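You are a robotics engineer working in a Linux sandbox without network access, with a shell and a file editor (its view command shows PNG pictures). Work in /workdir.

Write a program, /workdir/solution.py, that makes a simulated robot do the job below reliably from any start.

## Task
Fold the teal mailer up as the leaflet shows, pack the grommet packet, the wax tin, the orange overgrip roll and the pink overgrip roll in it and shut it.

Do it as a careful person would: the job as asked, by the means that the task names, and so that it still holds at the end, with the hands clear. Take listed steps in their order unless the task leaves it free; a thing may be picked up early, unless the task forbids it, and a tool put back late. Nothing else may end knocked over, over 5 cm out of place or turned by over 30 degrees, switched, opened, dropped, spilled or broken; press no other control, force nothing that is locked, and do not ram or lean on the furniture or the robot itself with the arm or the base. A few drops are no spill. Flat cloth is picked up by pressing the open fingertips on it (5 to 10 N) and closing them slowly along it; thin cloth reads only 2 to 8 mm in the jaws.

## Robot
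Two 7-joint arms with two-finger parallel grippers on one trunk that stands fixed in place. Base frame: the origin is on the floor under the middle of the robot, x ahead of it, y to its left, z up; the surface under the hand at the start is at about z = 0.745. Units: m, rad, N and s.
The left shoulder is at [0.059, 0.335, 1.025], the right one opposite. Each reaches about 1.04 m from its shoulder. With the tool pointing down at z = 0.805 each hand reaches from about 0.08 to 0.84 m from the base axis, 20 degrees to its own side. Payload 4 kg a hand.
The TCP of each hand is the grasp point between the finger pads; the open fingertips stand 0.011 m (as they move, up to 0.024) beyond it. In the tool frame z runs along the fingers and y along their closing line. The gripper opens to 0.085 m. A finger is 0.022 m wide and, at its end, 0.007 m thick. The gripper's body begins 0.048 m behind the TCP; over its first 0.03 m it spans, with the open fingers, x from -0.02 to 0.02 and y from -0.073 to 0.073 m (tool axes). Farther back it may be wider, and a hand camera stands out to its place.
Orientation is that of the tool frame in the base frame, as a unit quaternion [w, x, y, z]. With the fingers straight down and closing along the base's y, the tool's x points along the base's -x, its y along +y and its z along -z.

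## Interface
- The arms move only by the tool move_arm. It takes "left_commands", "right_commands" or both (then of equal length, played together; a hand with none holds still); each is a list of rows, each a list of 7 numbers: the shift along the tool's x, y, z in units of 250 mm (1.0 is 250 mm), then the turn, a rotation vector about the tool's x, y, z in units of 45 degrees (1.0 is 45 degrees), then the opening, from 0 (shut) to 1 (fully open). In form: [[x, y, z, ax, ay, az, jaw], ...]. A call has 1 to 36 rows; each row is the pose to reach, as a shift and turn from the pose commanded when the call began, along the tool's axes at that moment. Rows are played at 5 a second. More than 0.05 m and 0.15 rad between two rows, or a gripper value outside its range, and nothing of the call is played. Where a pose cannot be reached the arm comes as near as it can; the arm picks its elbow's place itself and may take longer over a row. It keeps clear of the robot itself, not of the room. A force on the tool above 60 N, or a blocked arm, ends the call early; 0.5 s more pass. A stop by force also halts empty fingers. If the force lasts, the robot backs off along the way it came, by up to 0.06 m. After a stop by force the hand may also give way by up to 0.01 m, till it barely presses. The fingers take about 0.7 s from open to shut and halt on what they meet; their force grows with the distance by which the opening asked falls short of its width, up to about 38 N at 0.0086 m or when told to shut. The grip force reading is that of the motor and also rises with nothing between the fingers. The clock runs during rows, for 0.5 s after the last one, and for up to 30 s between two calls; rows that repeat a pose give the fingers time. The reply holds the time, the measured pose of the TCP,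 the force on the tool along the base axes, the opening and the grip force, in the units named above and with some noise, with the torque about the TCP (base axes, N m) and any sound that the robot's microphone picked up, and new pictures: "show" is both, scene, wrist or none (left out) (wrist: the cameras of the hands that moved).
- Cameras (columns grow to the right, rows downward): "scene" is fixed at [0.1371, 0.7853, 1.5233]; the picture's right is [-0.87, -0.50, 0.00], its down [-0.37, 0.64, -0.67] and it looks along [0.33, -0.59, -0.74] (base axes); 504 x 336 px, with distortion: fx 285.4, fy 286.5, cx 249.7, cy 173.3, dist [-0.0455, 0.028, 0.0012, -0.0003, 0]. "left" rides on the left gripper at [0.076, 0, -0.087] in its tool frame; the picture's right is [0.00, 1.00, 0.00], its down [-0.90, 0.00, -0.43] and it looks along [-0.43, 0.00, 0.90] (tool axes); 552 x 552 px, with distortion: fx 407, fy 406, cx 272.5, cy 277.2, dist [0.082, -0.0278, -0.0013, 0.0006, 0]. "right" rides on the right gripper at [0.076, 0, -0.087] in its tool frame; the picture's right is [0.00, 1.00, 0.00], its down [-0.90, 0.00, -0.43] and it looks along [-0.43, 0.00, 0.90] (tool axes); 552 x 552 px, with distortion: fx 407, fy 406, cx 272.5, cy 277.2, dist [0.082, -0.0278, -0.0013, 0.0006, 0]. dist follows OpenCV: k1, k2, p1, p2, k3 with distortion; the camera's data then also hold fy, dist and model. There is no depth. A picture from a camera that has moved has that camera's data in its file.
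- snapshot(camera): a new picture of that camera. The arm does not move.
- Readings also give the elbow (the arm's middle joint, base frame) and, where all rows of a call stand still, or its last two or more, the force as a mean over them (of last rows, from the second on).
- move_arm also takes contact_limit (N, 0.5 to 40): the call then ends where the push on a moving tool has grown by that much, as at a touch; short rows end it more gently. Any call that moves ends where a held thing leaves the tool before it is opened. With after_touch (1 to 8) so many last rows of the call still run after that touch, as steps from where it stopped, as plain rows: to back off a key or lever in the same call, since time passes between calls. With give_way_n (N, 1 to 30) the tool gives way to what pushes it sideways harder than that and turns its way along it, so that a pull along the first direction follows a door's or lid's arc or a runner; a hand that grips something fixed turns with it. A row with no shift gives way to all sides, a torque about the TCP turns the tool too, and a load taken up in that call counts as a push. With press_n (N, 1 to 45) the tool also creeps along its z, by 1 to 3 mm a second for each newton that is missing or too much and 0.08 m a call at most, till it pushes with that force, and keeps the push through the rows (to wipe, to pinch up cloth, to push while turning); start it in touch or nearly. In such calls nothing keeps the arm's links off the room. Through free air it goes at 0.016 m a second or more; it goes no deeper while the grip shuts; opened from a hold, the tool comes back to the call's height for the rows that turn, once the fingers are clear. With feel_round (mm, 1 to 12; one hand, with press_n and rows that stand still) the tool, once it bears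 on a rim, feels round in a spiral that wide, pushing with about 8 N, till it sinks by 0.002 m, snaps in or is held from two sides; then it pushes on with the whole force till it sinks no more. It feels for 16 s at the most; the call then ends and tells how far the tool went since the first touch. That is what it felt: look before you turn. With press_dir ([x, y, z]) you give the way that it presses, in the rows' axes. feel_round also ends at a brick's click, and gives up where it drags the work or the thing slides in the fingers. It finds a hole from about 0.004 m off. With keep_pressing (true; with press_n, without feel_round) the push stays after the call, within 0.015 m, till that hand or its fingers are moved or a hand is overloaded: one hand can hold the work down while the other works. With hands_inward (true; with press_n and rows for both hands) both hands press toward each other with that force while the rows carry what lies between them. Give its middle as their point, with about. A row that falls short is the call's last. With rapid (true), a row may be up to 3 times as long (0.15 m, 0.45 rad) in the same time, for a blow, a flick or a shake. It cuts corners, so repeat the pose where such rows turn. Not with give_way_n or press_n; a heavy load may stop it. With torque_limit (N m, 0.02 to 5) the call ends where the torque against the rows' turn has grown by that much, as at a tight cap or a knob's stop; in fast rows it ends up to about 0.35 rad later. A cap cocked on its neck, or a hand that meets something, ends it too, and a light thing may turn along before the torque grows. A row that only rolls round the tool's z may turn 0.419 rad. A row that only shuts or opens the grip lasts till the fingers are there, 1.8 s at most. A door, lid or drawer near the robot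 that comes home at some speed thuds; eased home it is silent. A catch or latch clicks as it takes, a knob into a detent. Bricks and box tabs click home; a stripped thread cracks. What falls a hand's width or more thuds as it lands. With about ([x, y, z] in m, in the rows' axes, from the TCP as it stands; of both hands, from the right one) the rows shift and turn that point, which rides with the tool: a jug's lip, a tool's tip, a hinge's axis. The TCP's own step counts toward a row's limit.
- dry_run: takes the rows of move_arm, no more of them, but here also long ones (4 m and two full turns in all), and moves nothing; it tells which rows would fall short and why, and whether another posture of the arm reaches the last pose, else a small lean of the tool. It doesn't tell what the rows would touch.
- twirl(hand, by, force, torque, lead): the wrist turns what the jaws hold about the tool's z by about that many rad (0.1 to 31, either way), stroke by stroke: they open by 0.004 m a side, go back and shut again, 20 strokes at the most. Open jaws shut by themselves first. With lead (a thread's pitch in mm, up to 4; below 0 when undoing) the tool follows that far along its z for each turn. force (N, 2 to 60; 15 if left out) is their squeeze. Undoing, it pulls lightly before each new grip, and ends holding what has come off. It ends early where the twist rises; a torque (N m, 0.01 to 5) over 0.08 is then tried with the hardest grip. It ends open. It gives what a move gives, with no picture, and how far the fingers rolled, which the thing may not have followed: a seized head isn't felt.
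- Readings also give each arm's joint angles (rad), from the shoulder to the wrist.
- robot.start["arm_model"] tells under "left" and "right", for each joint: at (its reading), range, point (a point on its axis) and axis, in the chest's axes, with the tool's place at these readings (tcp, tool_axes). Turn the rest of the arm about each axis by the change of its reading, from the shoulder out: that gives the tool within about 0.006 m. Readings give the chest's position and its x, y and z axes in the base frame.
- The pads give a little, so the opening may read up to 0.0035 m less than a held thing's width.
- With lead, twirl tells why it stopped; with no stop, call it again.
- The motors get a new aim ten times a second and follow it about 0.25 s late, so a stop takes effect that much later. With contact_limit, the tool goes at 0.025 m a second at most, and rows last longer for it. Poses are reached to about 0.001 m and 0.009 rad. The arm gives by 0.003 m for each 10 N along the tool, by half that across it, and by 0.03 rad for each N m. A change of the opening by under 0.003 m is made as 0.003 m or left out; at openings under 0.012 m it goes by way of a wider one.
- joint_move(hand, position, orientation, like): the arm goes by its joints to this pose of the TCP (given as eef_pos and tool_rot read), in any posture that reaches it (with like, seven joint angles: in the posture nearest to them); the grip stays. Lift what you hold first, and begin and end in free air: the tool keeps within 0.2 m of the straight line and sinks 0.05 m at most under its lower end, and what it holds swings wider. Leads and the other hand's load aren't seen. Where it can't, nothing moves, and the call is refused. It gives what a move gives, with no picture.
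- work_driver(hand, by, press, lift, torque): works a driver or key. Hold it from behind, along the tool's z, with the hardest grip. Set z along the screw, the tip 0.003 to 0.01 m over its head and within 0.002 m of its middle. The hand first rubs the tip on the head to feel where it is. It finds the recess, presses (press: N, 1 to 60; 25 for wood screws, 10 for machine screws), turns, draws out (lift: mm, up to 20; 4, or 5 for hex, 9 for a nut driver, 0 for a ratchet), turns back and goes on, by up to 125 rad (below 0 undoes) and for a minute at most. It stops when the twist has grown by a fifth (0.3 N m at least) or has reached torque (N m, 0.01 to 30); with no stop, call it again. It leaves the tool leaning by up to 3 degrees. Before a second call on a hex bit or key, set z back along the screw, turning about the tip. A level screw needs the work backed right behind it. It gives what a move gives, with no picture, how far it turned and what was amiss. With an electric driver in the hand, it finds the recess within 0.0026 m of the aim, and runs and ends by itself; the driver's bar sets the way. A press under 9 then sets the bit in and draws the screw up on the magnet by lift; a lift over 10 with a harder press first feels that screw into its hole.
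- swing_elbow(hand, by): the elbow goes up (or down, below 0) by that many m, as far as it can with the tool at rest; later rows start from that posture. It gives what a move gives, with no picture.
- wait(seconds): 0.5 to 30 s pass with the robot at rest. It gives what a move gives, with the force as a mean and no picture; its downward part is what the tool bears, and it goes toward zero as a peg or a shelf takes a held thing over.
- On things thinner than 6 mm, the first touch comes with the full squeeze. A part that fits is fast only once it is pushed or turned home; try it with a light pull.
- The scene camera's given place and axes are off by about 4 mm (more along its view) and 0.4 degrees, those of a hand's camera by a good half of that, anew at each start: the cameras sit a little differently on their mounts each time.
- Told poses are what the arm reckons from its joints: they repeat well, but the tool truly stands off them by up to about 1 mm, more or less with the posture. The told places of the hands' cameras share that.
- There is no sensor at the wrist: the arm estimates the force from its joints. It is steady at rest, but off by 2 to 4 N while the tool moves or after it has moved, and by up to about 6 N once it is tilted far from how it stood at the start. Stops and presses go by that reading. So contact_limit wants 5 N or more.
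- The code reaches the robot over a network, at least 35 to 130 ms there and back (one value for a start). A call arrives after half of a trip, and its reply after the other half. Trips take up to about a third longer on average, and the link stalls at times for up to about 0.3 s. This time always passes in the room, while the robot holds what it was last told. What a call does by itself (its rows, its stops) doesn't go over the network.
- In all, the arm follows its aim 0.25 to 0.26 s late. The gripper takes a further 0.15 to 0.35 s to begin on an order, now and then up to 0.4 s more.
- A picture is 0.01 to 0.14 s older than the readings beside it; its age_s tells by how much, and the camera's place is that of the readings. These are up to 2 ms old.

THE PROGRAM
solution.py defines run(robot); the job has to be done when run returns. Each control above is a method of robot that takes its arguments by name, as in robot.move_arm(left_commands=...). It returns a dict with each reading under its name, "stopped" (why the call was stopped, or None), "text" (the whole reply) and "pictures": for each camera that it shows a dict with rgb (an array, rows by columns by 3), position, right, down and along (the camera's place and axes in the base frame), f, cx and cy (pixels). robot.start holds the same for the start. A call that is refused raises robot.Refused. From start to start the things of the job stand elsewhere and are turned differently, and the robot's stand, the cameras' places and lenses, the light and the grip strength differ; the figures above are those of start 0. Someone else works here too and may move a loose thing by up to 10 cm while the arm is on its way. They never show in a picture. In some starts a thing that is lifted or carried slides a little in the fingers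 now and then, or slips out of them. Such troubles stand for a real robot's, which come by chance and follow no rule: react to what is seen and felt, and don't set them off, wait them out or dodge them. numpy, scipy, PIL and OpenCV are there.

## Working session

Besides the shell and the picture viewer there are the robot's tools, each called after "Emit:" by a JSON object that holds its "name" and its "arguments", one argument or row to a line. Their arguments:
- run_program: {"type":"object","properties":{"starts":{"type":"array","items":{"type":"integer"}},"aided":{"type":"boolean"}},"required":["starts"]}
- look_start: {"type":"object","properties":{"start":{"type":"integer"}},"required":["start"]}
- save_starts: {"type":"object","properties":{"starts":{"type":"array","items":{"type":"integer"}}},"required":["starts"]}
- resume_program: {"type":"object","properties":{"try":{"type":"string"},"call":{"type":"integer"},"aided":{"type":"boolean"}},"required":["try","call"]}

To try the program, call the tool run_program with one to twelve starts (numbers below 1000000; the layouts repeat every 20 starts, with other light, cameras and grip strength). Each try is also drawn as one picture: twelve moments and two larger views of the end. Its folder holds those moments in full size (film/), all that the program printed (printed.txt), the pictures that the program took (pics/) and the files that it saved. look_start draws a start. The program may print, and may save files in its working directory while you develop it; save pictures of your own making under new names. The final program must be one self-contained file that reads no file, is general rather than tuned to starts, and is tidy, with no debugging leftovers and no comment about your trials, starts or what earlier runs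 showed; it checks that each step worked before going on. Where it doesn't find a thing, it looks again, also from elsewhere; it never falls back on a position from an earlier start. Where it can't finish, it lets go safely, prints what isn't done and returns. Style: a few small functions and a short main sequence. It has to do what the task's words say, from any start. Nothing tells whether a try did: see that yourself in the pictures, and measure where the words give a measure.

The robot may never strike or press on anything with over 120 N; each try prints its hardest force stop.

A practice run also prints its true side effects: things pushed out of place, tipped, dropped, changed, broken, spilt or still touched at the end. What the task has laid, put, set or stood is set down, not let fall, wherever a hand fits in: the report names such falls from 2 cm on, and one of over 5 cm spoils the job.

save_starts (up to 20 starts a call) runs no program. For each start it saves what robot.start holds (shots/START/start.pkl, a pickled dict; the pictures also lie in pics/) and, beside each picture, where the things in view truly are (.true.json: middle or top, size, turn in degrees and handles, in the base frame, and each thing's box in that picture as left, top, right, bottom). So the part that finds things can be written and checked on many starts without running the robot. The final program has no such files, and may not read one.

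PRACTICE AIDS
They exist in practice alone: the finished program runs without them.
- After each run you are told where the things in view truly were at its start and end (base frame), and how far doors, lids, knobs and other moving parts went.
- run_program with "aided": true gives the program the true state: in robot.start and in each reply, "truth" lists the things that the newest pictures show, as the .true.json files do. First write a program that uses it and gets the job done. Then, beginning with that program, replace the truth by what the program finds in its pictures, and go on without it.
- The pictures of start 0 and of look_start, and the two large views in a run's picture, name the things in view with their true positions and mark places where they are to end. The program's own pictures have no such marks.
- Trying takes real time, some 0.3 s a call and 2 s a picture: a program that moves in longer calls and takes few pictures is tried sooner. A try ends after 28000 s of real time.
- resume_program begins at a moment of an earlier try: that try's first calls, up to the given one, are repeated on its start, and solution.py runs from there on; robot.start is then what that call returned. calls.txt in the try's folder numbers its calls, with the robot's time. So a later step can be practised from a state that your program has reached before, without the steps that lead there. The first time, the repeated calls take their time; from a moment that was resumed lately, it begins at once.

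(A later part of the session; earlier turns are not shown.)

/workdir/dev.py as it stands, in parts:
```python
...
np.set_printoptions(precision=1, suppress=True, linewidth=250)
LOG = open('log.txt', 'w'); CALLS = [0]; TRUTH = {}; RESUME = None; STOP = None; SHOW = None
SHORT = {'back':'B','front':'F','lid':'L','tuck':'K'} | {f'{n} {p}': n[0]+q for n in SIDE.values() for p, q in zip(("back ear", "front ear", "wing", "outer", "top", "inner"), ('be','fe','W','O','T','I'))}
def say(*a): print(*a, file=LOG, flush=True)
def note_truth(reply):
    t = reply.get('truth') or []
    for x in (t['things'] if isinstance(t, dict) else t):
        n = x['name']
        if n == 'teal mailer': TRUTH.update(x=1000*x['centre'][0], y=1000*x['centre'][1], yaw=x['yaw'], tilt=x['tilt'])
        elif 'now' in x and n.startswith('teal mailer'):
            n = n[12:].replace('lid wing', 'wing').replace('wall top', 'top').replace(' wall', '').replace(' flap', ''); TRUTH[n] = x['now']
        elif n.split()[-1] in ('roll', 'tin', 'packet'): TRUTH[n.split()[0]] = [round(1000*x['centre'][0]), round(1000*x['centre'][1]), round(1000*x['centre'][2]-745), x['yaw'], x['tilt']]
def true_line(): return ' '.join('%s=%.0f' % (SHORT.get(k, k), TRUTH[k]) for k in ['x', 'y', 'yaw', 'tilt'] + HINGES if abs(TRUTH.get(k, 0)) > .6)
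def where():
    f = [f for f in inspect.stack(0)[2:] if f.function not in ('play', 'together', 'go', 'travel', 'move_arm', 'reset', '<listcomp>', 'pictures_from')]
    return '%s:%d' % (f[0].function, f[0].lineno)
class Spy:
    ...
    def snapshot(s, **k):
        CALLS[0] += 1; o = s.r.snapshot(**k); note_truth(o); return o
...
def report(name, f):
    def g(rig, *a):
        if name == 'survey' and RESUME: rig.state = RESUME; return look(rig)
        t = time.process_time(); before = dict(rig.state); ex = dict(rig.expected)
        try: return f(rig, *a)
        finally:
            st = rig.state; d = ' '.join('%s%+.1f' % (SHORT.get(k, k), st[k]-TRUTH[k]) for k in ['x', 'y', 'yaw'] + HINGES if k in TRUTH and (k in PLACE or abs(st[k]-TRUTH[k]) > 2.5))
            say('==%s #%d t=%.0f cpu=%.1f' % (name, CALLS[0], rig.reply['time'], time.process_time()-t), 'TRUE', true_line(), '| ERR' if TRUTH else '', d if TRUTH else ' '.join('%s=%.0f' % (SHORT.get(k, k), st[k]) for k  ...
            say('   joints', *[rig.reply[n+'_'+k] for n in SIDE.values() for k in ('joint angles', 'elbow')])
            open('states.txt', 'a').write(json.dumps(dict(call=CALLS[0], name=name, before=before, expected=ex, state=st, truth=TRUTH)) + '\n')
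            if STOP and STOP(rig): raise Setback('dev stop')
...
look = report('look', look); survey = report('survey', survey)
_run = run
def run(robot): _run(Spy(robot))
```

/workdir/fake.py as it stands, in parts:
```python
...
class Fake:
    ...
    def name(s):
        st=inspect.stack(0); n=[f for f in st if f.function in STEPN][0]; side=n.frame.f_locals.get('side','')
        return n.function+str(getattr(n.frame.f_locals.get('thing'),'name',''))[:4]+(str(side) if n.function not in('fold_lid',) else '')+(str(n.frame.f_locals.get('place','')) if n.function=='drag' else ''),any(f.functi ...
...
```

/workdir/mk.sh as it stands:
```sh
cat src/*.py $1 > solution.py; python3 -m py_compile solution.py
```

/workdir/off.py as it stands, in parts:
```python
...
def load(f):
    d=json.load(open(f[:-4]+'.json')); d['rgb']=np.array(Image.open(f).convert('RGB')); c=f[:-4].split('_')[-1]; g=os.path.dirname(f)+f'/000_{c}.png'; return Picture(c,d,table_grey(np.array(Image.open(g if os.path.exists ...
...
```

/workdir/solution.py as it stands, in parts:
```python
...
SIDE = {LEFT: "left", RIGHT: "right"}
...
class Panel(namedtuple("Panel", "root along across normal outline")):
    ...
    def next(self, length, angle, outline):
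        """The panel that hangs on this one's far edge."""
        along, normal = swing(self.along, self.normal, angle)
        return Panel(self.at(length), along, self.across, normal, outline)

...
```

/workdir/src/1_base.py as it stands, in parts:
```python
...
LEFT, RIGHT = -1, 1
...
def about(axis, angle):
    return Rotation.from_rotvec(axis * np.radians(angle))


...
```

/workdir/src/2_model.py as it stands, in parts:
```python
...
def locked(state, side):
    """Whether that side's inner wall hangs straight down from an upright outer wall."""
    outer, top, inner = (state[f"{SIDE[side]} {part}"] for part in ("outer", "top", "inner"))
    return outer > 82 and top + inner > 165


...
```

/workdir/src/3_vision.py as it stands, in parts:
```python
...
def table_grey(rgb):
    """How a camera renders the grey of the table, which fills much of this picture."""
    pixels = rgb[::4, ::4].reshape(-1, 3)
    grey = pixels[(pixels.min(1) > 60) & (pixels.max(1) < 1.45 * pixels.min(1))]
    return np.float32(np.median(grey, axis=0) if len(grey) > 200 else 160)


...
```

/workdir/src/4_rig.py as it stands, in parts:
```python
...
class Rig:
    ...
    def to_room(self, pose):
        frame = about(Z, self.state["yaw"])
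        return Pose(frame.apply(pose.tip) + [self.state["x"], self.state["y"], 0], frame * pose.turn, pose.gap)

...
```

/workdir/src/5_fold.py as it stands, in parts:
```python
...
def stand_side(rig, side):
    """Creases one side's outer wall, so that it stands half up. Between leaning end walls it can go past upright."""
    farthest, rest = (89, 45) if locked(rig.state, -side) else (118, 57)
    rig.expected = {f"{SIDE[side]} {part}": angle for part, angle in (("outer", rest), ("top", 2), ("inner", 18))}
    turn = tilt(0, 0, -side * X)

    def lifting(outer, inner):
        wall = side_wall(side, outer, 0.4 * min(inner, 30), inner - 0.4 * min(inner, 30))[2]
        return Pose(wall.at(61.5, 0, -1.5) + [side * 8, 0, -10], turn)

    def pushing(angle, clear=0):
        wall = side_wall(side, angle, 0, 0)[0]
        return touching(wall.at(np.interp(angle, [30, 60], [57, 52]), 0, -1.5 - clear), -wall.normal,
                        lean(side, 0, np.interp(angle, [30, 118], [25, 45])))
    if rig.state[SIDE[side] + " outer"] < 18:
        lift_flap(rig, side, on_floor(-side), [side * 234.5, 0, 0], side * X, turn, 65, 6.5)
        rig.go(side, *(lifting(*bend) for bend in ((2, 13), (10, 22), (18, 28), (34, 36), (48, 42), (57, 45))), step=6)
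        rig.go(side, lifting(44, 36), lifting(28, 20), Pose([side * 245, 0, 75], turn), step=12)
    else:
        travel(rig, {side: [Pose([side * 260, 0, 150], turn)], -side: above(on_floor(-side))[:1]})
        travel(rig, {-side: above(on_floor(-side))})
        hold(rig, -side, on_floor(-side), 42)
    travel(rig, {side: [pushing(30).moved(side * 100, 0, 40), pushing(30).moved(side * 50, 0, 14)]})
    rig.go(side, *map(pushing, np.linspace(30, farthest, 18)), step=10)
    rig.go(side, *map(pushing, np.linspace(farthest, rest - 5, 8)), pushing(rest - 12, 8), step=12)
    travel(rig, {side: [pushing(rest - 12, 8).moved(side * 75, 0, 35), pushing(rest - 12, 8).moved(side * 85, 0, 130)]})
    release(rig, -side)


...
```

```bash
cd /workdir && python3 - <<'E'
s=open('dev.py').read()
s=s.replace("""        if name == 'survey' and RESUME: rig.state = RESUME; return look(rig)
""","""        if name == 'survey' and RESUME:
            rig.state = RESUME; rig.packed = set(PACKED)
            for c in ('scene', 'left', 'right'): rig.greys[c] = table_grey(rig.robot.snapshot(camera=c)['pictures'][c]['rgb'])
            return look(rig)
""")
s=s.replace("RESUME = None;","RESUME = None; PACKED = [];")
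s=s.replace("""            say('   joints'""","""            if 'x' in TRUTH and locked(st, RIGHT): say('   items', items())
            say('   joints'""")
s=s.replace("def where():","""def items():
    out = []
    for n in ('grommet', 'wax', 'orange', 'pink'):
        if n in TRUTH:
            t = TRUTH[n]; p = about(Z, -TRUTH['yaw']).apply([t[0]-TRUTH['x'], t[1]-TRUTH['y'], t[2]]); out.append('%s %.0f,%.0f,%.0f y%.0f t%.0f' % (n, *p, t[3]-TRUTH['yaw'], t[4]))
    return ' | '.join(out)
def where():""")
s=s.replace("_run = run","""_sight = sight
def sight(rig, thing, pose, near=None):
    spot = _sight(rig, thing, pose, near); t = TRUTH.get(thing.name.split()[0]); r = spot and rig.to_room(spot)
    say('~~sight #%d' % CALLS[0], thing.name, r and (r.tip, round(np.degrees(r.turn.as_rotvec()[2]))), 'true', t, 'err', r and t and r.tip + thing.height / 2 * Z - t[:3])
    return spot
_run = run""")
open('dev.py','w').write(s)
E
sh mk.sh dev.py
```

```text
(no output)
```

Emit:
{"name": "run_program", "arguments": {
  "starts": [0,7,10,17],
  "aided": true
}}

```text
start 0: the program ran to its end; ended at 295 s after 175 calls; force stops 0; side effects: none; picture: runs/046_start0/film.png
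truly, at the start (base frame, m): teal mailer middle [0.356, 0.292, 0.746], turned -71.0 degrees; grommet packet middle [0.403, -0.127, 0.765], turned -50.0 degrees; teal mailer inside top [0.36, 0.293, 0.748], turned -71.0 degrees; wax tin middle [0.453, -0.195, 0.764], turned -54.0 degrees; orange overgrip roll middle [0.322, -0.187, 0.767], turned -54.0 degrees; pink overgrip roll middle [0.372, -0.254, 0.767], turned -34.0 degrees; order board middle [0.389, -0.19, 0.749], turned -54.0 degrees; teal mailer right outer wall middle [0.4, 0.164, 0.746], turned to 0.0 degrees (shut 90.0, open 0.0); teal mailer right wall top middle [0.411, 0.131, 0.746], turned to 0.0 degrees (shut 90.0, open 0.0); teal mailer right back ear middle [0.49, 0.2, 0.746], turned to 0.0 degrees (shut 90.0, open 0.0); teal mailer right inner wall middle [0.422, 0.098, 0.746], turned to 0.0 degrees (shut 90.0, open 0.0); teal mailer right front ear middle [0.307, 0.137, 0.746], turned to -0.0 degrees (shut 90.0, open 0.0); teal mailer back wall middle [0.449, 0.323, 0.746], turned to -0.0 degrees (shut 90.0, open 0.0); teal mailer right lid wing middle [0.579, 0.246, 0.746], turned to 0.0 degrees (shut 90.0, open 0.0); teal mailer front wall middle [0.264, 0.26, 0.746], turned to 0.0 degrees (shut 90.0, open 0.0); teal mailer lid middle [0.54, 0.355, 0.746], turned to 0.0 degrees (shut 90.0, open 0.0)
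truly, at the end (base frame, m): teal mailer middle [0.454, 0.317, 0.746], turned -79.0 degrees; teal mailer inside top [0.458, 0.318, 0.748], turned -79.0 degrees; pink overgrip roll middle [0.372, -0.254, 0.767], turned -34.0 degrees; teal mailer left inner wall middle [0.426, 0.464, 0.835], turned to 20.9 degrees (shut 90.0, open 0.0); teal mailer left wall top middle [0.427, 0.455, 0.802], turned to -0.2 degrees (shut 90.0, open 0.0); teal mailer right front ear middle [0.413, 0.194, 0.787], turned to 64.7 degrees (shut 90.0, open 0.0); teal mailer left front ear middle [0.373, 0.409, 0.788], turned to 79.3 degrees (shut 90.0, open 0.0); teal mailer left outer wall middle [0.431, 0.436, 0.773], turned to 56.2 degrees (shut 90.0, open 0.0); teal mailer right back ear middle [0.543, 0.219, 0.787], turned to 64.2 degrees (shut 90.0, open 0.0); teal mailer left back ear middle [0.5, 0.437, 0.788], turned to 72.3 degrees (shut 90.0, open 0.0); teal mailer left lid wing middle [0.587, 0.46, 0.839], turned to 6.4 degrees (shut 90.0, open 0.0); teal mailer right lid wing middle [0.632, 0.234, 0.837], turned to 0.3 degrees (shut 90.0, open 0.0); teal mailer front wall middle [0.37, 0.301, 0.771], turned to 52.3 degrees (shut 90.0, open 0.0); teal mailer right outer wall middle [0.48, 0.184, 0.747], turned to 0.1 degrees (shut 90.0, open 0.0); teal mailer right wall top middle [0.486, 0.15, 0.747], turned to -0.0 degrees (shut 90.0, open 0.0); teal mailer right inner wall middle [0.493, 0.117, 0.747], turned to -0.0 degrees (shut 90.0, open 0.0)
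truly, parts that move: teal mailer right outer wall turns from 90 (shut) to 0 (open) degrees: 0 at the start, 0 to 0.5 on the way, 0.1 at the end; teal mailer right wall top turns from 90 (shut) to 0 (open) degrees: 0 at the start, 0 to 0 on the way, -0 at the end; teal mailer right back ear turns from 90 (shut) to 0 (open) degrees: 0 at the start, -1.2 to 64.4 on the way, 64.2 at the end; teal mailer right inner wall turns from 90 (shut) to 0 (open) degrees: 0 at the start, 0 to 0 on the way, -0 at the end; teal mailer right front ear turns from 90 (shut) to 0 (open) degrees: -0 at the start, -1 to 64.9 on the way, 64.7 at the end; teal mailer back wall turns from 90 (shut) to 0 (open) degrees: -0 at the start, -0.1 to 95.1 on the way, 44.2 at the end; teal mailer right lid wing turns from 90 (shut) to 0 (open) degrees: 0 at the start, 0 to 0.3 on the way, 0.3 at the end; teal mailer front wall turns from 90 (shut) to 0 (open) degrees: 0 at the start, 0 to 85.4 on the way, 52.3 at the end
Not done: side walls, packing, shutting (the mailer is not to be seen as it should be).

start 7: the program ran to its end; ended at 319 s after 176 calls; force stops 0; side effects: none; picture: runs/046_start7/film.png
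truly, at the start (base frame, m): teal mailer middle [0.459, 0.258, 0.746], turned -84.0 degrees; grommet packet middle [0.373, -0.117, 0.765], turned 87.0 degrees; teal mailer inside top [0.463, 0.258, 0.748], turned -84.0 degrees; wax tin middle [0.384, -0.034, 0.764], turned 83.0 degrees; orange overgrip roll middle [0.472, -0.13, 0.767], turned 83.0 degrees; pink overgrip roll middle [0.483, -0.046, 0.767], turned 103.0 degrees; teal mailer left outer wall middle [0.446, 0.392, 0.746], turned to 0.0 degrees (shut 90.0, open 0.0); teal mailer left back ear middle [0.543, 0.396, 0.746], turned to 0.0 degrees (shut 90.0, open 0.0); teal mailer left wall top middle [0.443, 0.427, 0.746], turned to 0.0 degrees (shut 90.0, open 0.0); teal mailer back wall middle [0.557, 0.267, 0.746], turned to -0.0 degrees (shut 90.0, open 0.0); teal mailer left inner wall middle [0.439, 0.461, 0.746], turned to 0.0 degrees (shut 90.0, open 0.0); teal mailer left front ear middle [0.35, 0.377, 0.746], turned to -0.0 degrees (shut 90.0, open 0.0); teal mailer left lid wing middle [0.643, 0.392, 0.746], turned to 0.0 degrees (shut 90.0, open 0.0); teal mailer front wall middle [0.362, 0.248, 0.746], turned to 0.0 degrees (shut 90.0, open 0.0); teal mailer lid middle [0.653, 0.277, 0.746], turned to 0.0 degrees (shut 90.0, open 0.0); order board middle [0.426, -0.082, 0.749], turned 83.0 degrees
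truly, at the end (base frame, m): teal mailer middle [0.455, 0.316, 0.746], turned -79.0 degrees; grommet packet middle [0.373, -0.117, 0.765], turned 87.0 degrees; teal mailer inside top [0.459, 0.316, 0.748], turned -79.0 degrees; wax tin middle [0.384, -0.034, 0.764], turned 83.0 degrees; orange overgrip roll middle [0.472, -0.13, 0.767], turned 83.0 degrees; pink overgrip roll middle [0.483, -0.046, 0.767], turned 103.0 degrees; teal mailer left inner wall middle [0.426, 0.465, 0.834], turned to 16.4 degrees (shut 90.0, open 0.0); teal mailer left wall top middle [0.428, 0.453, 0.802], turned to -0.5 degrees (shut 90.0, open 0.0); teal mailer right front ear middle [0.415, 0.193, 0.787], turned to 65.4 degrees (shut 90.0, open 0.0); teal mailer left front ear middle [0.374, 0.407, 0.788], turned to 79.4 degrees (shut 90.0, open 0.0); teal mailer left outer wall middle [0.432, 0.434, 0.773], turned to 56.1 degrees (shut 90.0, open 0.0); teal mailer right back ear middle [0.546, 0.219, 0.787], turned to 64.5 degrees (shut 90.0, open 0.0); teal mailer left back ear middle [0.501, 0.436, 0.788], turned to 71.4 degrees (shut 90.0, open 0.0); teal mailer left lid wing middle [0.588, 0.46, 0.838], turned to 6.5 degrees (shut 90.0, open 0.0); teal mailer right lid wing middle [0.634, 0.233, 0.836], turned to 0.3 degrees (shut 90.0, open 0.0); teal mailer front wall middle [0.371, 0.299, 0.771], turned to 52.1 degrees (shut 90.0, open 0.0)
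truly, parts that move: teal mailer left outer wall turns from 90 (shut) to 0 (open) degrees: 0 at the start, 0 to 116.5 on the way, 56.1 at the end; teal mailer left back ear turns from 90 (shut) to 0 (open) degrees: 0 at the start, -1.3 to 141.2 on the way, 71.4 at the end; teal mailer left wall top turns from 90 (shut) to 0 (open) degrees: 0 at the start, -0.5 to 14.2 on the way, -0.5 at the end; teal mailer back wall turns from 90 (shut) to 0 (open) degrees: -0 at the start, -0.1 to 95.9 on the way, 43.7 at the end; teal mailer left inner wall turns from 90 (shut) to 0 (open) degrees: 0 at the start, 0 to 38.4 on the way, 16.4 at the end; teal mailer left front ear turns from 90 (shut) to 0 (open) degrees: -0 at the start, -0.9 to 155.4 on the way, 79.4 at the end; teal mailer left lid wing turns from 90 (shut) to 0 (open) degrees: 0 at the start, 0 to 80.1 on the way, 6.5 at the end; teal mailer front wall turns from 90 (shut) to 0 (open) degrees: 0 at the start, 0 to 85.7 on the way, 52.1 at the end
Not done: side walls, packing, shutting (the mailer is not to be seen as it should be).

start 10: the program ran to its end; ended at 326 s after 177 calls; force stops 0; side effects: none; picture: runs/046_start10/film.png
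truly, at the start (base frame, m): teal mailer middle [0.416, 0.162, 0.746], turned -86.0 degrees; grommet packet middle [0.487, -0.274, 0.765], turned -113.0 degrees; teal mailer inside top [0.42, 0.162, 0.748], turned -86.0 degrees; wax tin middle [0.449, -0.349, 0.764], turned -117.0 degrees; orange overgrip roll middle [0.397, -0.229, 0.767], turned -117.0 degrees; pink overgrip roll middle [0.36, -0.304, 0.767], turned -97.0 degrees; teal mailer right back ear middle [0.52, 0.038, 0.746], turned to 0.0 degrees (shut 90.0, open 0.0); teal mailer back wall middle [0.514, 0.168, 0.746], turned to -0.0 degrees (shut 90.0, open 0.0); teal mailer right lid wing middle [0.619, 0.058, 0.746], turned to 0.0 degrees (shut 90.0, open 0.0); order board middle [0.425, -0.29, 0.749], turned -117.0 degrees; teal mailer lid middle [0.61, 0.174, 0.746], turned to 0.0 degrees (shut 90.0, open 0.0); teal mailer right outer wall middle [0.424, 0.027, 0.746], turned to 0.0 degrees (shut 90.0, open 0.0); teal mailer right wall top middle [0.426, -0.008, 0.746], turned to 0.0 degrees (shut 90.0, open 0.0); red scrap tray middle [0.541, -0.525, 0.759], turned -90.0 degrees; teal mailer right inner wall middle [0.428, -0.042, 0.746], turned to 0.0 degrees (shut 90.0, open 0.0); teal mailer tuck flap middle [0.702, 0.179, 0.746], turned to -0.0 degrees (shut 90.0, open 0.0)
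truly, at the end (base frame, m): teal mailer middle [0.456, 0.315, 0.746], turned -79.0 degrees; grommet packet middle [0.487, -0.274, 0.765], turned -113.0 degrees; teal mailer inside top [0.46, 0.315, 0.748], turned -79.0 degrees; wax tin middle [0.449, -0.349, 0.764], turned -117.0 degrees; orange overgrip roll middle [0.397, -0.229, 0.767], turned -117.0 degrees; pink overgrip roll middle [0.36, -0.304, 0.767], turned -97.0 degrees; teal mailer left inner wall middle [0.427, 0.464, 0.834], turned to 19.4 degrees (shut 90.0, open 0.0); teal mailer left wall top middle [0.429, 0.453, 0.801], turned to -0.4 degrees (shut 90.0, open 0.0); teal mailer right front ear middle [0.416, 0.193, 0.787], turned to 66.1 degrees (shut 90.0, open 0.0); teal mailer left front ear middle [0.376, 0.407, 0.788], turned to 78.2 degrees (shut 90.0, open 0.0); teal mailer left outer wall middle [0.433, 0.434, 0.773], turned to 55.2 degrees (shut 90.0, open 0.0); teal mailer right back ear middle [0.545, 0.218, 0.787], turned to 65.6 degrees (shut 90.0, open 0.0); teal mailer left back ear middle [0.502, 0.436, 0.788], turned to 70.2 degrees (shut 90.0, open 0.0); teal mailer right lid wing middle [0.633, 0.231, 0.838], turned to 0.4 degrees (shut 90.0, open 0.0); teal mailer left lid wing middle [0.588, 0.458, 0.839], turned to 4.9 degrees (shut 90.0, open 0.0); teal mailer front wall middle [0.372, 0.298, 0.771], turned to 53.0 degrees (shut 90.0, open 0.0)
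truly, parts that move: teal mailer right back ear turns from 90 (shut) to 0 (open) degrees: 0 at the start, -1.3 to 66.3 on the way, 65.6 at the end; teal mailer back wall turns from 90 (shut) to 0 (open) degrees: -0 at the start, -0.1 to 94.7 on the way, 44.6 at the end; teal mailer right lid wing turns from 90 (shut) to 0 (open) degrees: 0 at the start, 0 to 0.4 on the way, 0.4 at the end; teal mailer lid turns from 90 (shut) to 0 (open) degrees: 0 at the start, -0.1 to 6.5 on the way, 0.3 at the end; teal mailer right outer wall turns from 90 (shut) to 0 (open) degrees: 0 at the start, 0 to 0.6 on the way, 0.1 at the end; teal mailer right wall top turns from 90 (shut) to 0 (open) degrees: 0 at the start, 0 to 0 on the way, -0 at the end; teal mailer right inner wall turns from 90 (shut) to 0 (open) degrees: 0 at the start, 0 to 0 on the way, -0 at the end; teal mailer tuck flap turns from 90 (shut) to 0 (open) degrees: -0 at the start, -0 to 0.2 on the way, 0.2 at the end
Not done: side walls, packing, shutting (the mailer is not to be seen as it should be).

start 17: the program ran to its end; ended at 299 s after 174 calls; force stops 0; side effects: none; picture: runs/046_start17/film.png
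truly, at the start (base frame, m): teal mailer middle [0.366, 0.119, 0.746], turned -108.0 degrees; grommet packet middle [0.534, -0.302, 0.765], turned -154.0 degrees; teal mailer inside top [0.37, 0.118, 0.748], turned -108.0 degrees; wax tin middle [0.456, -0.333, 0.764], turned -158.0 degrees; orange overgrip roll middle [0.497, -0.209, 0.767], turned -158.0 degrees; pink overgrip roll middle [0.419, -0.24, 0.767], turned -138.0 degrees; teal mailer back wall middle [0.459, 0.088, 0.746], turned to -0.0 degrees (shut 90.0, open 0.0); teal mailer lid middle [0.551, 0.059, 0.746], turned to 0.0 degrees (shut 90.0, open 0.0); teal mailer left back ear middle [0.498, 0.212, 0.746], turned to 0.0 degrees (shut 90.0, open 0.0); teal mailer right back ear middle [0.418, -0.035, 0.746], turned to 0.0 degrees (shut 90.0, open 0.0); order board middle [0.477, -0.273, 0.749], turned -158.0 degrees; teal mailer left lid wing middle [0.588, 0.168, 0.746], turned to 0.0 degrees (shut 90.0, open 0.0); teal mailer right lid wing middle [0.517, -0.052, 0.746], turned to 0.0 degrees (shut 90.0, open 0.0); teal mailer left outer wall middle [0.408, 0.247, 0.746], turned to 0.0 degrees (shut 90.0, open 0.0); teal mailer right outer wall middle [0.324, -0.01, 0.746], turned to 0.0 degrees (shut 90.0, open 0.0); teal mailer front wall middle [0.273, 0.149, 0.746], turned to 0.0 degrees (shut 90.0, open 0.0)
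truly, at the end (base frame, m): teal mailer middle [0.453, 0.316, 0.746], turned -80.0 degrees; grommet packet middle [0.534, -0.302, 0.765], turned -154.0 degrees; teal mailer inside top [0.457, 0.317, 0.748], turned -80.0 degrees; wax tin middle [0.456, -0.333, 0.764], turned -158.0 degrees; orange overgrip roll middle [0.497, -0.209, 0.767], turned -158.0 degrees; pink overgrip roll middle [0.419, -0.24, 0.767], turned -138.0 degrees; teal mailer left inner wall middle [0.426, 0.464, 0.834], turned to 20.3 degrees (shut 90.0, open 0.0); teal mailer left wall top middle [0.428, 0.454, 0.802], turned to -0.2 degrees (shut 90.0, open 0.0); teal mailer right front ear middle [0.41, 0.194, 0.787], turned to 64.9 degrees (shut 90.0, open 0.0); teal mailer left front ear middle [0.373, 0.409, 0.788], turned to 79.0 degrees (shut 90.0, open 0.0); teal mailer left outer wall middle [0.431, 0.435, 0.773], turned to 55.9 degrees (shut 90.0, open 0.0); teal mailer right back ear middle [0.541, 0.218, 0.787], turned to 65.2 degrees (shut 90.0, open 0.0); teal mailer left back ear middle [0.501, 0.436, 0.788], turned to 71.4 degrees (shut 90.0, open 0.0); teal mailer left lid wing middle [0.587, 0.458, 0.839], turned to 5.7 degrees (shut 90.0, open 0.0); teal mailer right lid wing middle [0.63, 0.231, 0.837], turned to 0.5 degrees (shut 90.0, open 0.0); teal mailer front wall middle [0.369, 0.301, 0.771], turned to 52.4 degrees (shut 90.0, open 0.0)
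truly, parts that move: teal mailer back wall turns from 90 (shut) to 0 (open) degrees: -0 at the start, -0.1 to 93.1 on the way, 44.3 at the end; teal mailer lid turns from 90 (shut) to 0 (open) degrees: 0 at the start, 0 to 6.9 on the way, 0.2 at the end; teal mailer left back ear turns from 90 (shut) to 0 (open) degrees: 0 at the start, -1.3 to 140.6 on the way, 71.4 at the end; teal mailer right back ear turns from 90 (shut) to 0 (open) degrees: 0 at the start, -1.2 to 65.5 on the way, 65.2 at the end; teal mailer left lid wing turns from 90 (shut) to 0 (open) degrees: 0 at the start, 0 to 79.3 on the way, 5.7 at the end; teal mailer right lid wing turns from 90 (shut) to 0 (open) degrees: 0 at the start, 0 to 0.6 on the way, 0.5 at the end; teal mailer left outer wall turns from 90 (shut) to 0 (open) degrees: 0 at the start, 0 to 116 on the way, 55.9 at the end; teal mailer right outer wall turns from 90 (shut) to 0 (open) degrees: 0 at the start, 0 to 0.6 on the way, 0.1 at the end
Not done: side walls, packing, shutting (the mailer is not to be seen as it should be).
```

```bash
cd /workdir; ./lg 046 '^==' ; W=230 N=40 ./lg 046_start7 '.'
```

```text
--- 046_start0
==survey #17 t=16 cpu=1.1 TRUE x=356 y=292 yaw=-71 | ERR x+0.4 y-0.9 yaw+0.0
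==look #40 t=55 cpu=0.4 TRUE x=357 y=292 yaw=-71 | ERR x+0.6 y-0.8 yaw-0.0 lW+37.5
==look #61 t=95 cpu=0.4 TRUE x=363 y=282 yaw=-63 L=1 lbe=-1 lfe=1 lW=7 | ERR x+0.9 y-0.6 yaw-0.2 B+62.0
==look #74 t=114 cpu=0.4 TRUE x=450 y=314 yaw=-79 B=61 lbe=-1 lfe=1 lW=7 rbe=-1 | ERR x+0.6 y-0.0 yaw-0.3
==look #97 t=153 cpu=0.4 TRUE x=452 y=315 yaw=-79 B=61 F=68 lbe=-1 lfe=-1 lW=6 rbe=-1 rfe=-1 | ERR x-0.1 y-0.5 yaw-0.2
==look #117 t=191 cpu=0.4 TRUE x=452 y=315 yaw=-79 B=61 F=65 lbe=-1 lfe=-1 lW=6 rbe=64 rfe=65 | ERR x+0.3 y-0.4 yaw-0.2 B-3.5
==look #138 t=232 cpu=0.4 TRUE x=453 y=316 yaw=-79 B=56 F=64 lbe=67 lfe=67 lW=6 rbe=64 rfe=65 | ERR x-0.0 y-0.9 yaw-0.1
==look #175 t=295 cpu=3.9 TRUE x=454 y=317 yaw=-79 B=57 F=52 lbe=72 lfe=79 lW=6 lO=56 lI=21 rbe=64 rfe=65 | ERR x+0.6 y-0.9 yaw-0.1 F+12.9 lbe-6.1 lfe-13.3 lO-2.7 lT+8.0 lI-3.7
--- 046_start10
==survey #17 t=33 cpu=1.1 TRUE x=416 y=162 yaw=-86 | ERR x-0.3 y+1.4 yaw-0.4
==look #41 t=74 cpu=0.4 TRUE x=417 y=162 yaw=-86 | ERR x-0.4 y+1.8 yaw-0.4 lW+36.6
==look #62 t=115 cpu=0.4 TRUE x=423 y=148 yaw=-77 L=1 lbe=-1 lW=5 rfe=1 | ERR x+0.1 y+1.3 yaw+0.2 B+61.3
==look #75 t=136 cpu=0.4 TRUE x=452 y=312 yaw=-79 B=61 lbe=-1 lW=5 rbe=-1 rfe=1 | ERR x-0.5 y+2.0 yaw-0.2
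==look #98 t=175 cpu=0.4 TRUE x=453 y=313 yaw=-79 B=61 F=68 lbe=-1 lfe=-1 lW=5 rbe=-1 rfe=-1 | ERR x+0.4 y+1.8 yaw-0.2
==look #118 t=217 cpu=0.4 TRUE x=454 y=313 yaw=-79 B=60 F=66 lbe=-1 lfe=-1 lW=5 rbe=66 rfe=66 | ERR x-0.3 y+2.2 yaw-0.2 B-3.1
==look #139 t=259 cpu=0.4 TRUE x=455 y=314 yaw=-79 B=56 F=66 lbe=65 lfe=67 lW=5 rbe=66 rfe=66 | ERR x-0.3 y+2.1 yaw-0.1
==look #177 t=326 cpu=3.7 TRUE x=456 y=315 yaw=-79 B=56 F=53 lbe=70 lfe=78 lW=5 lO=55 lI=19 rbe=66 rfe=66 | ERR x-0.5 y+1.0 yaw+0.0 F+13.7 lbe-4.5 lfe-12.2
--- 046_start17
==survey #17 t=18 cpu=1.1 TRUE x=366 y=119 yaw=-108 | ERR x+0.1 y+0.3 yaw-0.0
==look #40 t=57 cpu=0.4 TRUE x=366 y=119 yaw=-108 | ERR x+0.4 y+0.3 yaw+0.0 lW+36.8
==look #60 t=98 cpu=0.4 TRUE x=374 y=97 yaw=-96 L=1 lbe=-1 lfe=1 lW=6 | ERR x-0.0 y+0.3 yaw-0.2 B+61.7
==look #73 t=118 cpu=0.4 TRUE x=450 y=314 yaw=-80 B=61 lbe=-1 lfe=1 lW=6 rbe=-1 | ERR x+0.0 y+0.2 yaw+0.1
==look #96 t=157 cpu=0.4 TRUE x=451 y=314 yaw=-80 B=61 F=68 lbe=-1 lfe=-1 lW=6 rbe=-1 rfe=-1 | ERR x-0.0 y+0.5 yaw+0.1
==look #116 t=195 cpu=0.4 TRUE x=451 y=314 yaw=-80 B=61 F=65 lbe=-1 lfe=-1 lW=6 rbe=65 rfe=65 | ERR x+0.3 y+0.8 yaw+0.0 B-3.5
==look #137 t=237 cpu=0.4 TRUE x=452 y=315 yaw=-80 B=57 F=65 lbe=66 lfe=67 lW=6 rbe=65 rfe=65 | ERR x+0.1 y+0.2 yaw+0.1
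==look #174 t=299 cpu=4.1 TRUE x=453 y=316 yaw=-80 B=56 F=52 lbe=71 lfe=79 lW=6 lO=56 lI=20 rbe=65 rfe=65 | ERR x+0.6 y+0.0 yaw+0.2 F+13.8 lbe-5.3 lfe-13.0 lT+4.0
--- 046_start7
==survey #17 t=32 cpu=1.1 TRUE x=459 y=258 yaw=-84 | ERR x-0.2 y-0.7 yaw-0.3
==look #40 t=70 cpu=0.4 TRUE x=460 y=258 yaw=-84 | ERR x-0.4 y-0.3 yaw-0.2 lW+37.2
==look #61 t=111 cpu=1.6 TRUE x=477 y=241 yaw=-71 F=1 L=1 lbe=-1 lfe=1 lW=7 rfe=1 | ERR x-0.7 y-0.5 yaw+0.1 B+61.2
==look #74 t=133 cpu=0.4 TRUE x=452 y=313 yaw=-79 B=61 F=1 lbe=-1 lfe=1 lW=7 rbe=-1 rfe=1 | ERR x-0.8 y-0.3 yaw+0.2
==look #98 t=174 cpu=0.4 TRUE x=453 y=314 yaw=-79 B=61 F=68 lbe=-1 lfe=-1 lW=7 rbe=-1 rfe=-1 | ERR x-0.7 y-0.9 yaw+0.2
==look #118 t=213 cpu=0.4 TRUE x=453 y=314 yaw=-79 B=60 F=65 lbe=-1 lfe=-1 lW=7 rbe=65 rfe=66 | ERR x-0.5 y-0.7 yaw+0.2 B-3.6
==look #139 t=256 cpu=0.4 TRUE x=454 y=315 yaw=-79 B=56 F=64 lbe=66 lfe=68 lW=7 rbe=65 rfe=66 | ERR x-0.9 y-0.9 yaw+0.2
==look #176 t=319 cpu=4.0 TRUE x=455 y=316 yaw=-79 B=57 F=52 lbe=71 lfe=79 lW=6 lO=56 lI=16 rbe=64 rfe=65 | ERR x-0.5 y-1.3 yaw+0.3 F+13.2 lbe-5.8 lfe-13.4 lT+5.1 lI-2.9
--- 046_start7
#119 fold_ears:750 L[-184 118 28] d[-0.2 0.1 0.1] g0 F[0 -2 -1] R[33 -5 43] d[0.1 0.2 -0.5] g0 F[-2 0 1]
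#123 hold:587 R[33 -5 10] d[-0.4 -0 -0.2] g0 F[1 0 -1]
#124 hold:591 R[33 -4 8] d[-0.8 0.7 8.3] g0 F[3 -2 9]
#125 hold:591 R[33 -4 7] d[-2.7 1.2 21.5] g0 F[6 -7 26]
#126 hold:591 R[33 -4 7] d[-4.1 1.2 32.9] g0 F[11 -12 42]
#127 fold_ears:755 L[-132 49 44] d[-0.1 -0.5 0.1] g0 F[0 -2 0] Rhold F[10 -11 41]
#128 fold_ears:756 L[-166 61 99] d[0 -0.4 0.4] g0 F[0 -1 0] Rhold F[10 -11 41]
#129 fold_ears:754 L[-184 -116 34] d[0.3 -0.3 -0.1] g0 F[-1 -1 1] Rhold F[9 -11 41]
#130 fold_ears:755 L[-131 -44 41] d[-0 -0.7 0.5] g0 F[-1 -1 0] Rhold F[9 -10 41]
#131 fold_ears:756 L[-166 -56 98] d[-0.7 -0.4 0.7] g0 F[-1 -2 0] Rhold F[8 -10 40]
#132 fold_ears:757 L[-113 -54 304] d[-0.1 -0.3 0] g0 F[0 -2 -1] Rhold F[8 -10 40]
#133 release:602 R[33 -5 18] d[0 -0.2 -0.2] g0 F[1 1 1]
#134 release:603 R[57 -6 102] d[0.6 -0.5 -0.3] g0 F[-1 1 0]
#135 look:562 L[-113 -53 304] d[-0.4 0.4 -0.6] g0 F[1 -1 0] R[122 -56 299] d[-0 0.1 -0] g0 F[-1 2 0]
==look #139 t=256 cpu=0.4 TRUE x=454 y=315 yaw=-79 B=56 F=64 lbe=66 lfe=68 lW=7 rbe=65 rfe=66 | ERR x-0.9 y-0.9 yaw+0.2
 joints [-1.78, 0.796, -1.922, 1.838, 0.401, 1.265, 2.236] [-0.015, 0.6168, 1.324] [0.293, 0.623, -0.993, 1.321, 0.457, 0.977, 2.059] [0.293, -0.2682, 1.3699]
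#140 lift_flap:644 L[-251 0 35] d[0.2 0.2 -0.1] g0 F[1 0 -1] R[33 -4 43] d[-0.2 0.7 0.1] g0 F[0 1 1]
#144 hold:587 R[34 -5 10] d[0.6 -0.1 -0] g0 F[0 2 -1]
#145 hold:591 R[33 -4 8] d[-0.7 0.7 8.4] g0 F[4 -1 12]
#146 hold:591 R[33 -4 7] d[-2.4 0.9 21.6] g0 F[8 -7 28]
#147 hold:591 R[33 -3 7] d[-4.3 1.8 32.6] g0 F[10 -12 42]
#148 lift_flap:647 L[-252 0 5] d[-1 0.3 0.2] g0 F[2 -1 0] Rhold F[10 -12 41]
#149 lift_flap:648 L[-252 0 0] d[-1.1 0.4 2.7] g0 F[2 0 5] Rhold F[10 -11 41]
#150 lift_flap:650 L[-251 0 0] d[-0.8 0.2 0.6] g0 F[2 -1 1] Rhold F[10 -11 41]
#151 lift_flap:653 L[-246 0 0] d[-6.9 0.2 0.8] g0 F[-8 0 0] Rhold F[10 -11 42]
#152 lift_flap:661 L[-223 1 49] d[-3.3 0.7 2] g0 F[-6 -1 4] Rhold F[9 -11 41]
#153 lift_flap:662 L[-255 0 10] d[0.4 -0.1 0.3] g0 F[1 0 0] Rhold F[9 -11 41]
#154 stand_side:797 L[-137 0 112] d[-0.2 0.1 0.4] g0 F[0 1 1] Rhold F[8 -11 41]
#155 stand_side:798 L[-245 0 74] d[-0.4 0.1 -0.6] g0 F[1 -1 0] Rhold F[8 -11 41]
#156 stand_side:803 L[-209 0 34] d[0 -0.3 0.6] g0 F[0 -2 1] Rhold F[7 -10 40]
#157 stand_side:804 L[-86 1 50] d[-3 0.5 0.3] g0 F[-7 -1 0] Rhold F[7 -11 40]
#158 stand_side:805 L[-157 0 25] d[-0.7 0.2 -0.5] g0 F[0 -2 1] Rhold F[7 -11 40]
#159 stand_side:806 L[-241 0 156] d[-0.5 0.2 0.6] g0 F[-2 -3 0] Rhold F[7 -11 40]
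#160 release:602 R[33 -5 18] d[-0 0 -0] g0 F[1 1 -1]
#161 release:603 R[57 -5 102] d[0.5 -0.3 -0.6] g0 F[0 0 -1]
#162 look:562 L[-113 -53 304] d[-0.9 0.7 0.1] g0 F[0 -1 0] R[122 -56 299] d[0.1 -0.2 0] g0 F[-2 2 -1]
#167 look:562 L[-113 -53 304] d[-0.7 0.1 0.1] g0 F[1 0 0] R[121 -56 299] d[-0.5 0.2 0.1] g0 F[-1 1 -1]
#172 look:562 L[-113 -53 304] d[-0.6 0 0.1] g0 F[0 -1 1] R[121 -56 299] d[-0.3 0.1 -0] g0 F[0 2 -2]
==look #176 t=319 cpu=4.0 TRUE x=455 y=316 yaw=-79 B=57 F=52 lbe=71 lfe=79 lW=6 lO=56 lI=16 rbe=64 rfe=65 | ERR x-0.5 y-1.3 yaw+0.3 F+13.2 lbe-5.8 lfe-13.4 lT+5.1 lI-2.9
 joints [-1.749, 0.834, -1.946, 1.831, 0.447, 1.29, 2.187] [-0.0091, 0.6298, 1.312] [0.298, 0.634, -0.995, 1.304, 0.461, 0.991, 2.066] [0.297, -0.2661, 1.3671]
```

View /workdir/runs/046_start7/film.png

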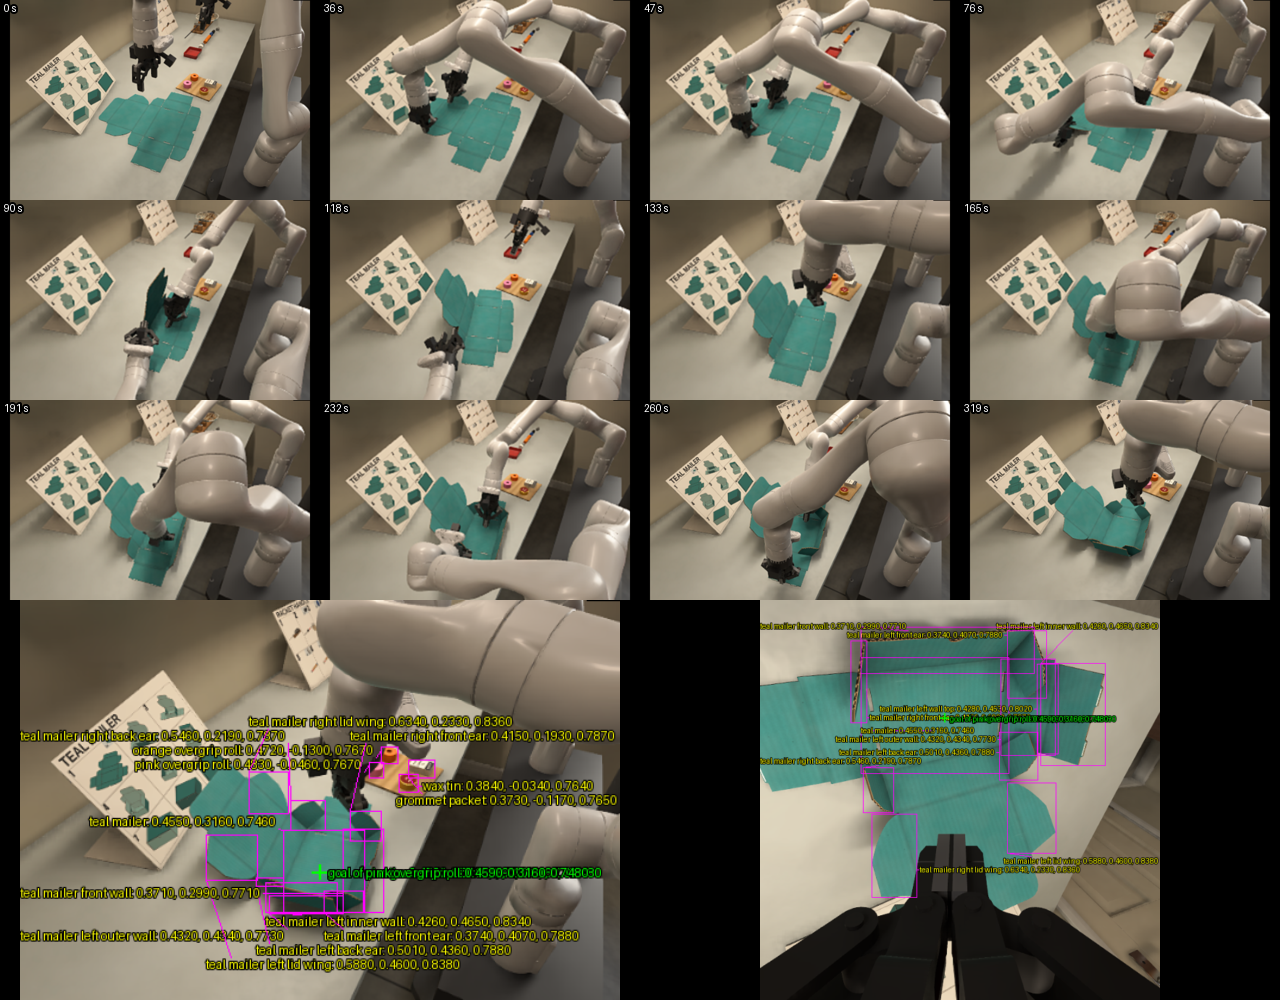

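```bash
cd /workdir && cat off.py; ls runs/046_start7 runs/046_start7/pics | head -70; tail -5 runs/046_start7/calls.txt
```

```text
import json,glob,os,time,sys
from PIL import Image
from solution import *
np.set_printoptions(precision=1,suppress=True,linewidth=200)
def load(f):
    d=json.load(open(f[:-4]+'.json')); d['rgb']=np.array(Image.open(f).convert('RGB')); c=f[:-4].split('_')[-1]; g=os.path.dirname(f)+f'/000_{c}.png'; return Picture(c,d,table_grey(np.array(Image.open(g if os.path.exists(g) else f).convert('RGB'))))
def groups(run):
    "yields (kind,[files]) in order"
    F=sorted(glob.glob(f'runs/{run}/pics/*.png'),key=lambda f:int(os.path.basename(f).split('_')[0])); F=[f for f in F if not os.path.basename(f).startswith('000')]; i=0
    while i<len(F):
        n=3 if 'scene' in F[i] else 2
        yield ('check' if n==3 else 'look',F[i:i+n]); i+=n
def states(run): return [json.loads(l) for l in open(f'runs/{run}/states.txt')]
def draw(p,st,more=()):
    im=np.uint8(np.clip(p.rgb*150,0,255)).copy(); im[~p.clear]//=2
    for s,c in ((st,(255,0,0)),*more):
        sh=mailer_shape(s)
        for face in np.split(np.int32(np.round(16*p.pixels(s,p.facing(sh)))),PANEL_ENDS[:-1]): cv2.polylines(im,[face],True,c,1,cv2.LINE_AA,4)
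    return cv2.resize(im,(int(im.shape[1]*552/im.shape[0]),552))
def sheet(ims,name='v/a.png'): Image.fromarray(np.hstack(ims)).save(name)
runs/046_start7:
calls.txt
film
film.png
log.txt
pics
printed.txt
solution.py
states.txt

runs/046_start7/pics:
000_left.json
000_left.png
000_right.json
000_right.png
000_scene.json
000_scene.png
007_left.json
007_left.png
008_right.json
008_right.png
013_left.json
013_left.png
014_right.json
014_right.png
019_left.json
019_left.png
020_right.json
020_right.png
023_scene.json
023_scene.png
024_left.json
024_left.png
025_right.json
025_right.png
048_left.json
048_left.png
049_right.json
049_right.png
052_scene.json
052_scene.png
053_left.json
053_left.png
054_right.json
054_right.png
075_left.json
075_left.png
076_right.json
076_right.png
079_scene.json
079_scene.png
080_left.json
080_left.png
081_right.json
081_right.png
091_left.json
091_left.png
092_right.json
092_right.png
094_scene.json
094_scene.png
095_left.json
095_left.png
096_right.json
096_right.png
119_left.json
119_left.png
120_right.json
120_right.png
122_scene.json
172 317.0 s move_arm
173 317.9 s joint_move
174 318.6 s joint_move
175 318.7 s snapshot
176 318.8 s snapshot
```

```bash
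cd /workdir && python3 - <<'E'
s=open('src/5_fold.py').read()
s=s.replace("""(89, 45) if locked(rig.state, -side) else (118, 57)
    rig.expected = {f"{SIDE[side]} {part}": angle for part, angle in (("outer", rest), ("top", 2), ("inner", 18))}
""","""(89, 45) if locked(rig.state, -side) else (V["far"], 0.5 * V["far"])
    rig.expected = {f"{SIDE[side]} {part}": angle for part, angle in (("outer", rest), ("top", 1), ("inner", 18))}
    rig.expected |= {wall: rig.state[wall] for wall in ("back", "front")}
""")
open('src/5_fold.py','w').write(s)
s=open('dev.py').read()
s=s.replace("def run(robot): _run(Spy(robot))","""V = {}; VARIANTS = {}
def run(robot):
    note_truth(robot.start); V.update(VARIANTS.get(round(TRUTH.get('x', 0)), next(iter(VARIANTS.values()), {}))); say('variant', V); _run(Spy(robot))""")
open('dev.py','w').write(s)
E
sh mk.sh dev.py; echo "VARIANTS = {356: dict(far=92), 459: dict(far=98), 416: dict(far=103), 366: dict(far=108)}; SHOW = {'hold_by_ears', 'raise_side', 'roll_side'}" >> solution.py; python3 -c "
import json
for i in (0,7,10,17):
    print([ (t['name'],t['centre']) for c in ('scene','left','right') for t in json.load(open(f'shots/{i}/pics/000_{c}.true.json'))['things'] if t['name']=='teal mailer'][:1])"
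```

```text
[('teal mailer', [0.356, 0.292, 0.746])]
[('teal mailer', [0.459, 0.258, 0.746])]
[('teal mailer', [0.416, 0.162, 0.746])]
[('teal mailer', [0.366, 0.119, 0.746])]
```

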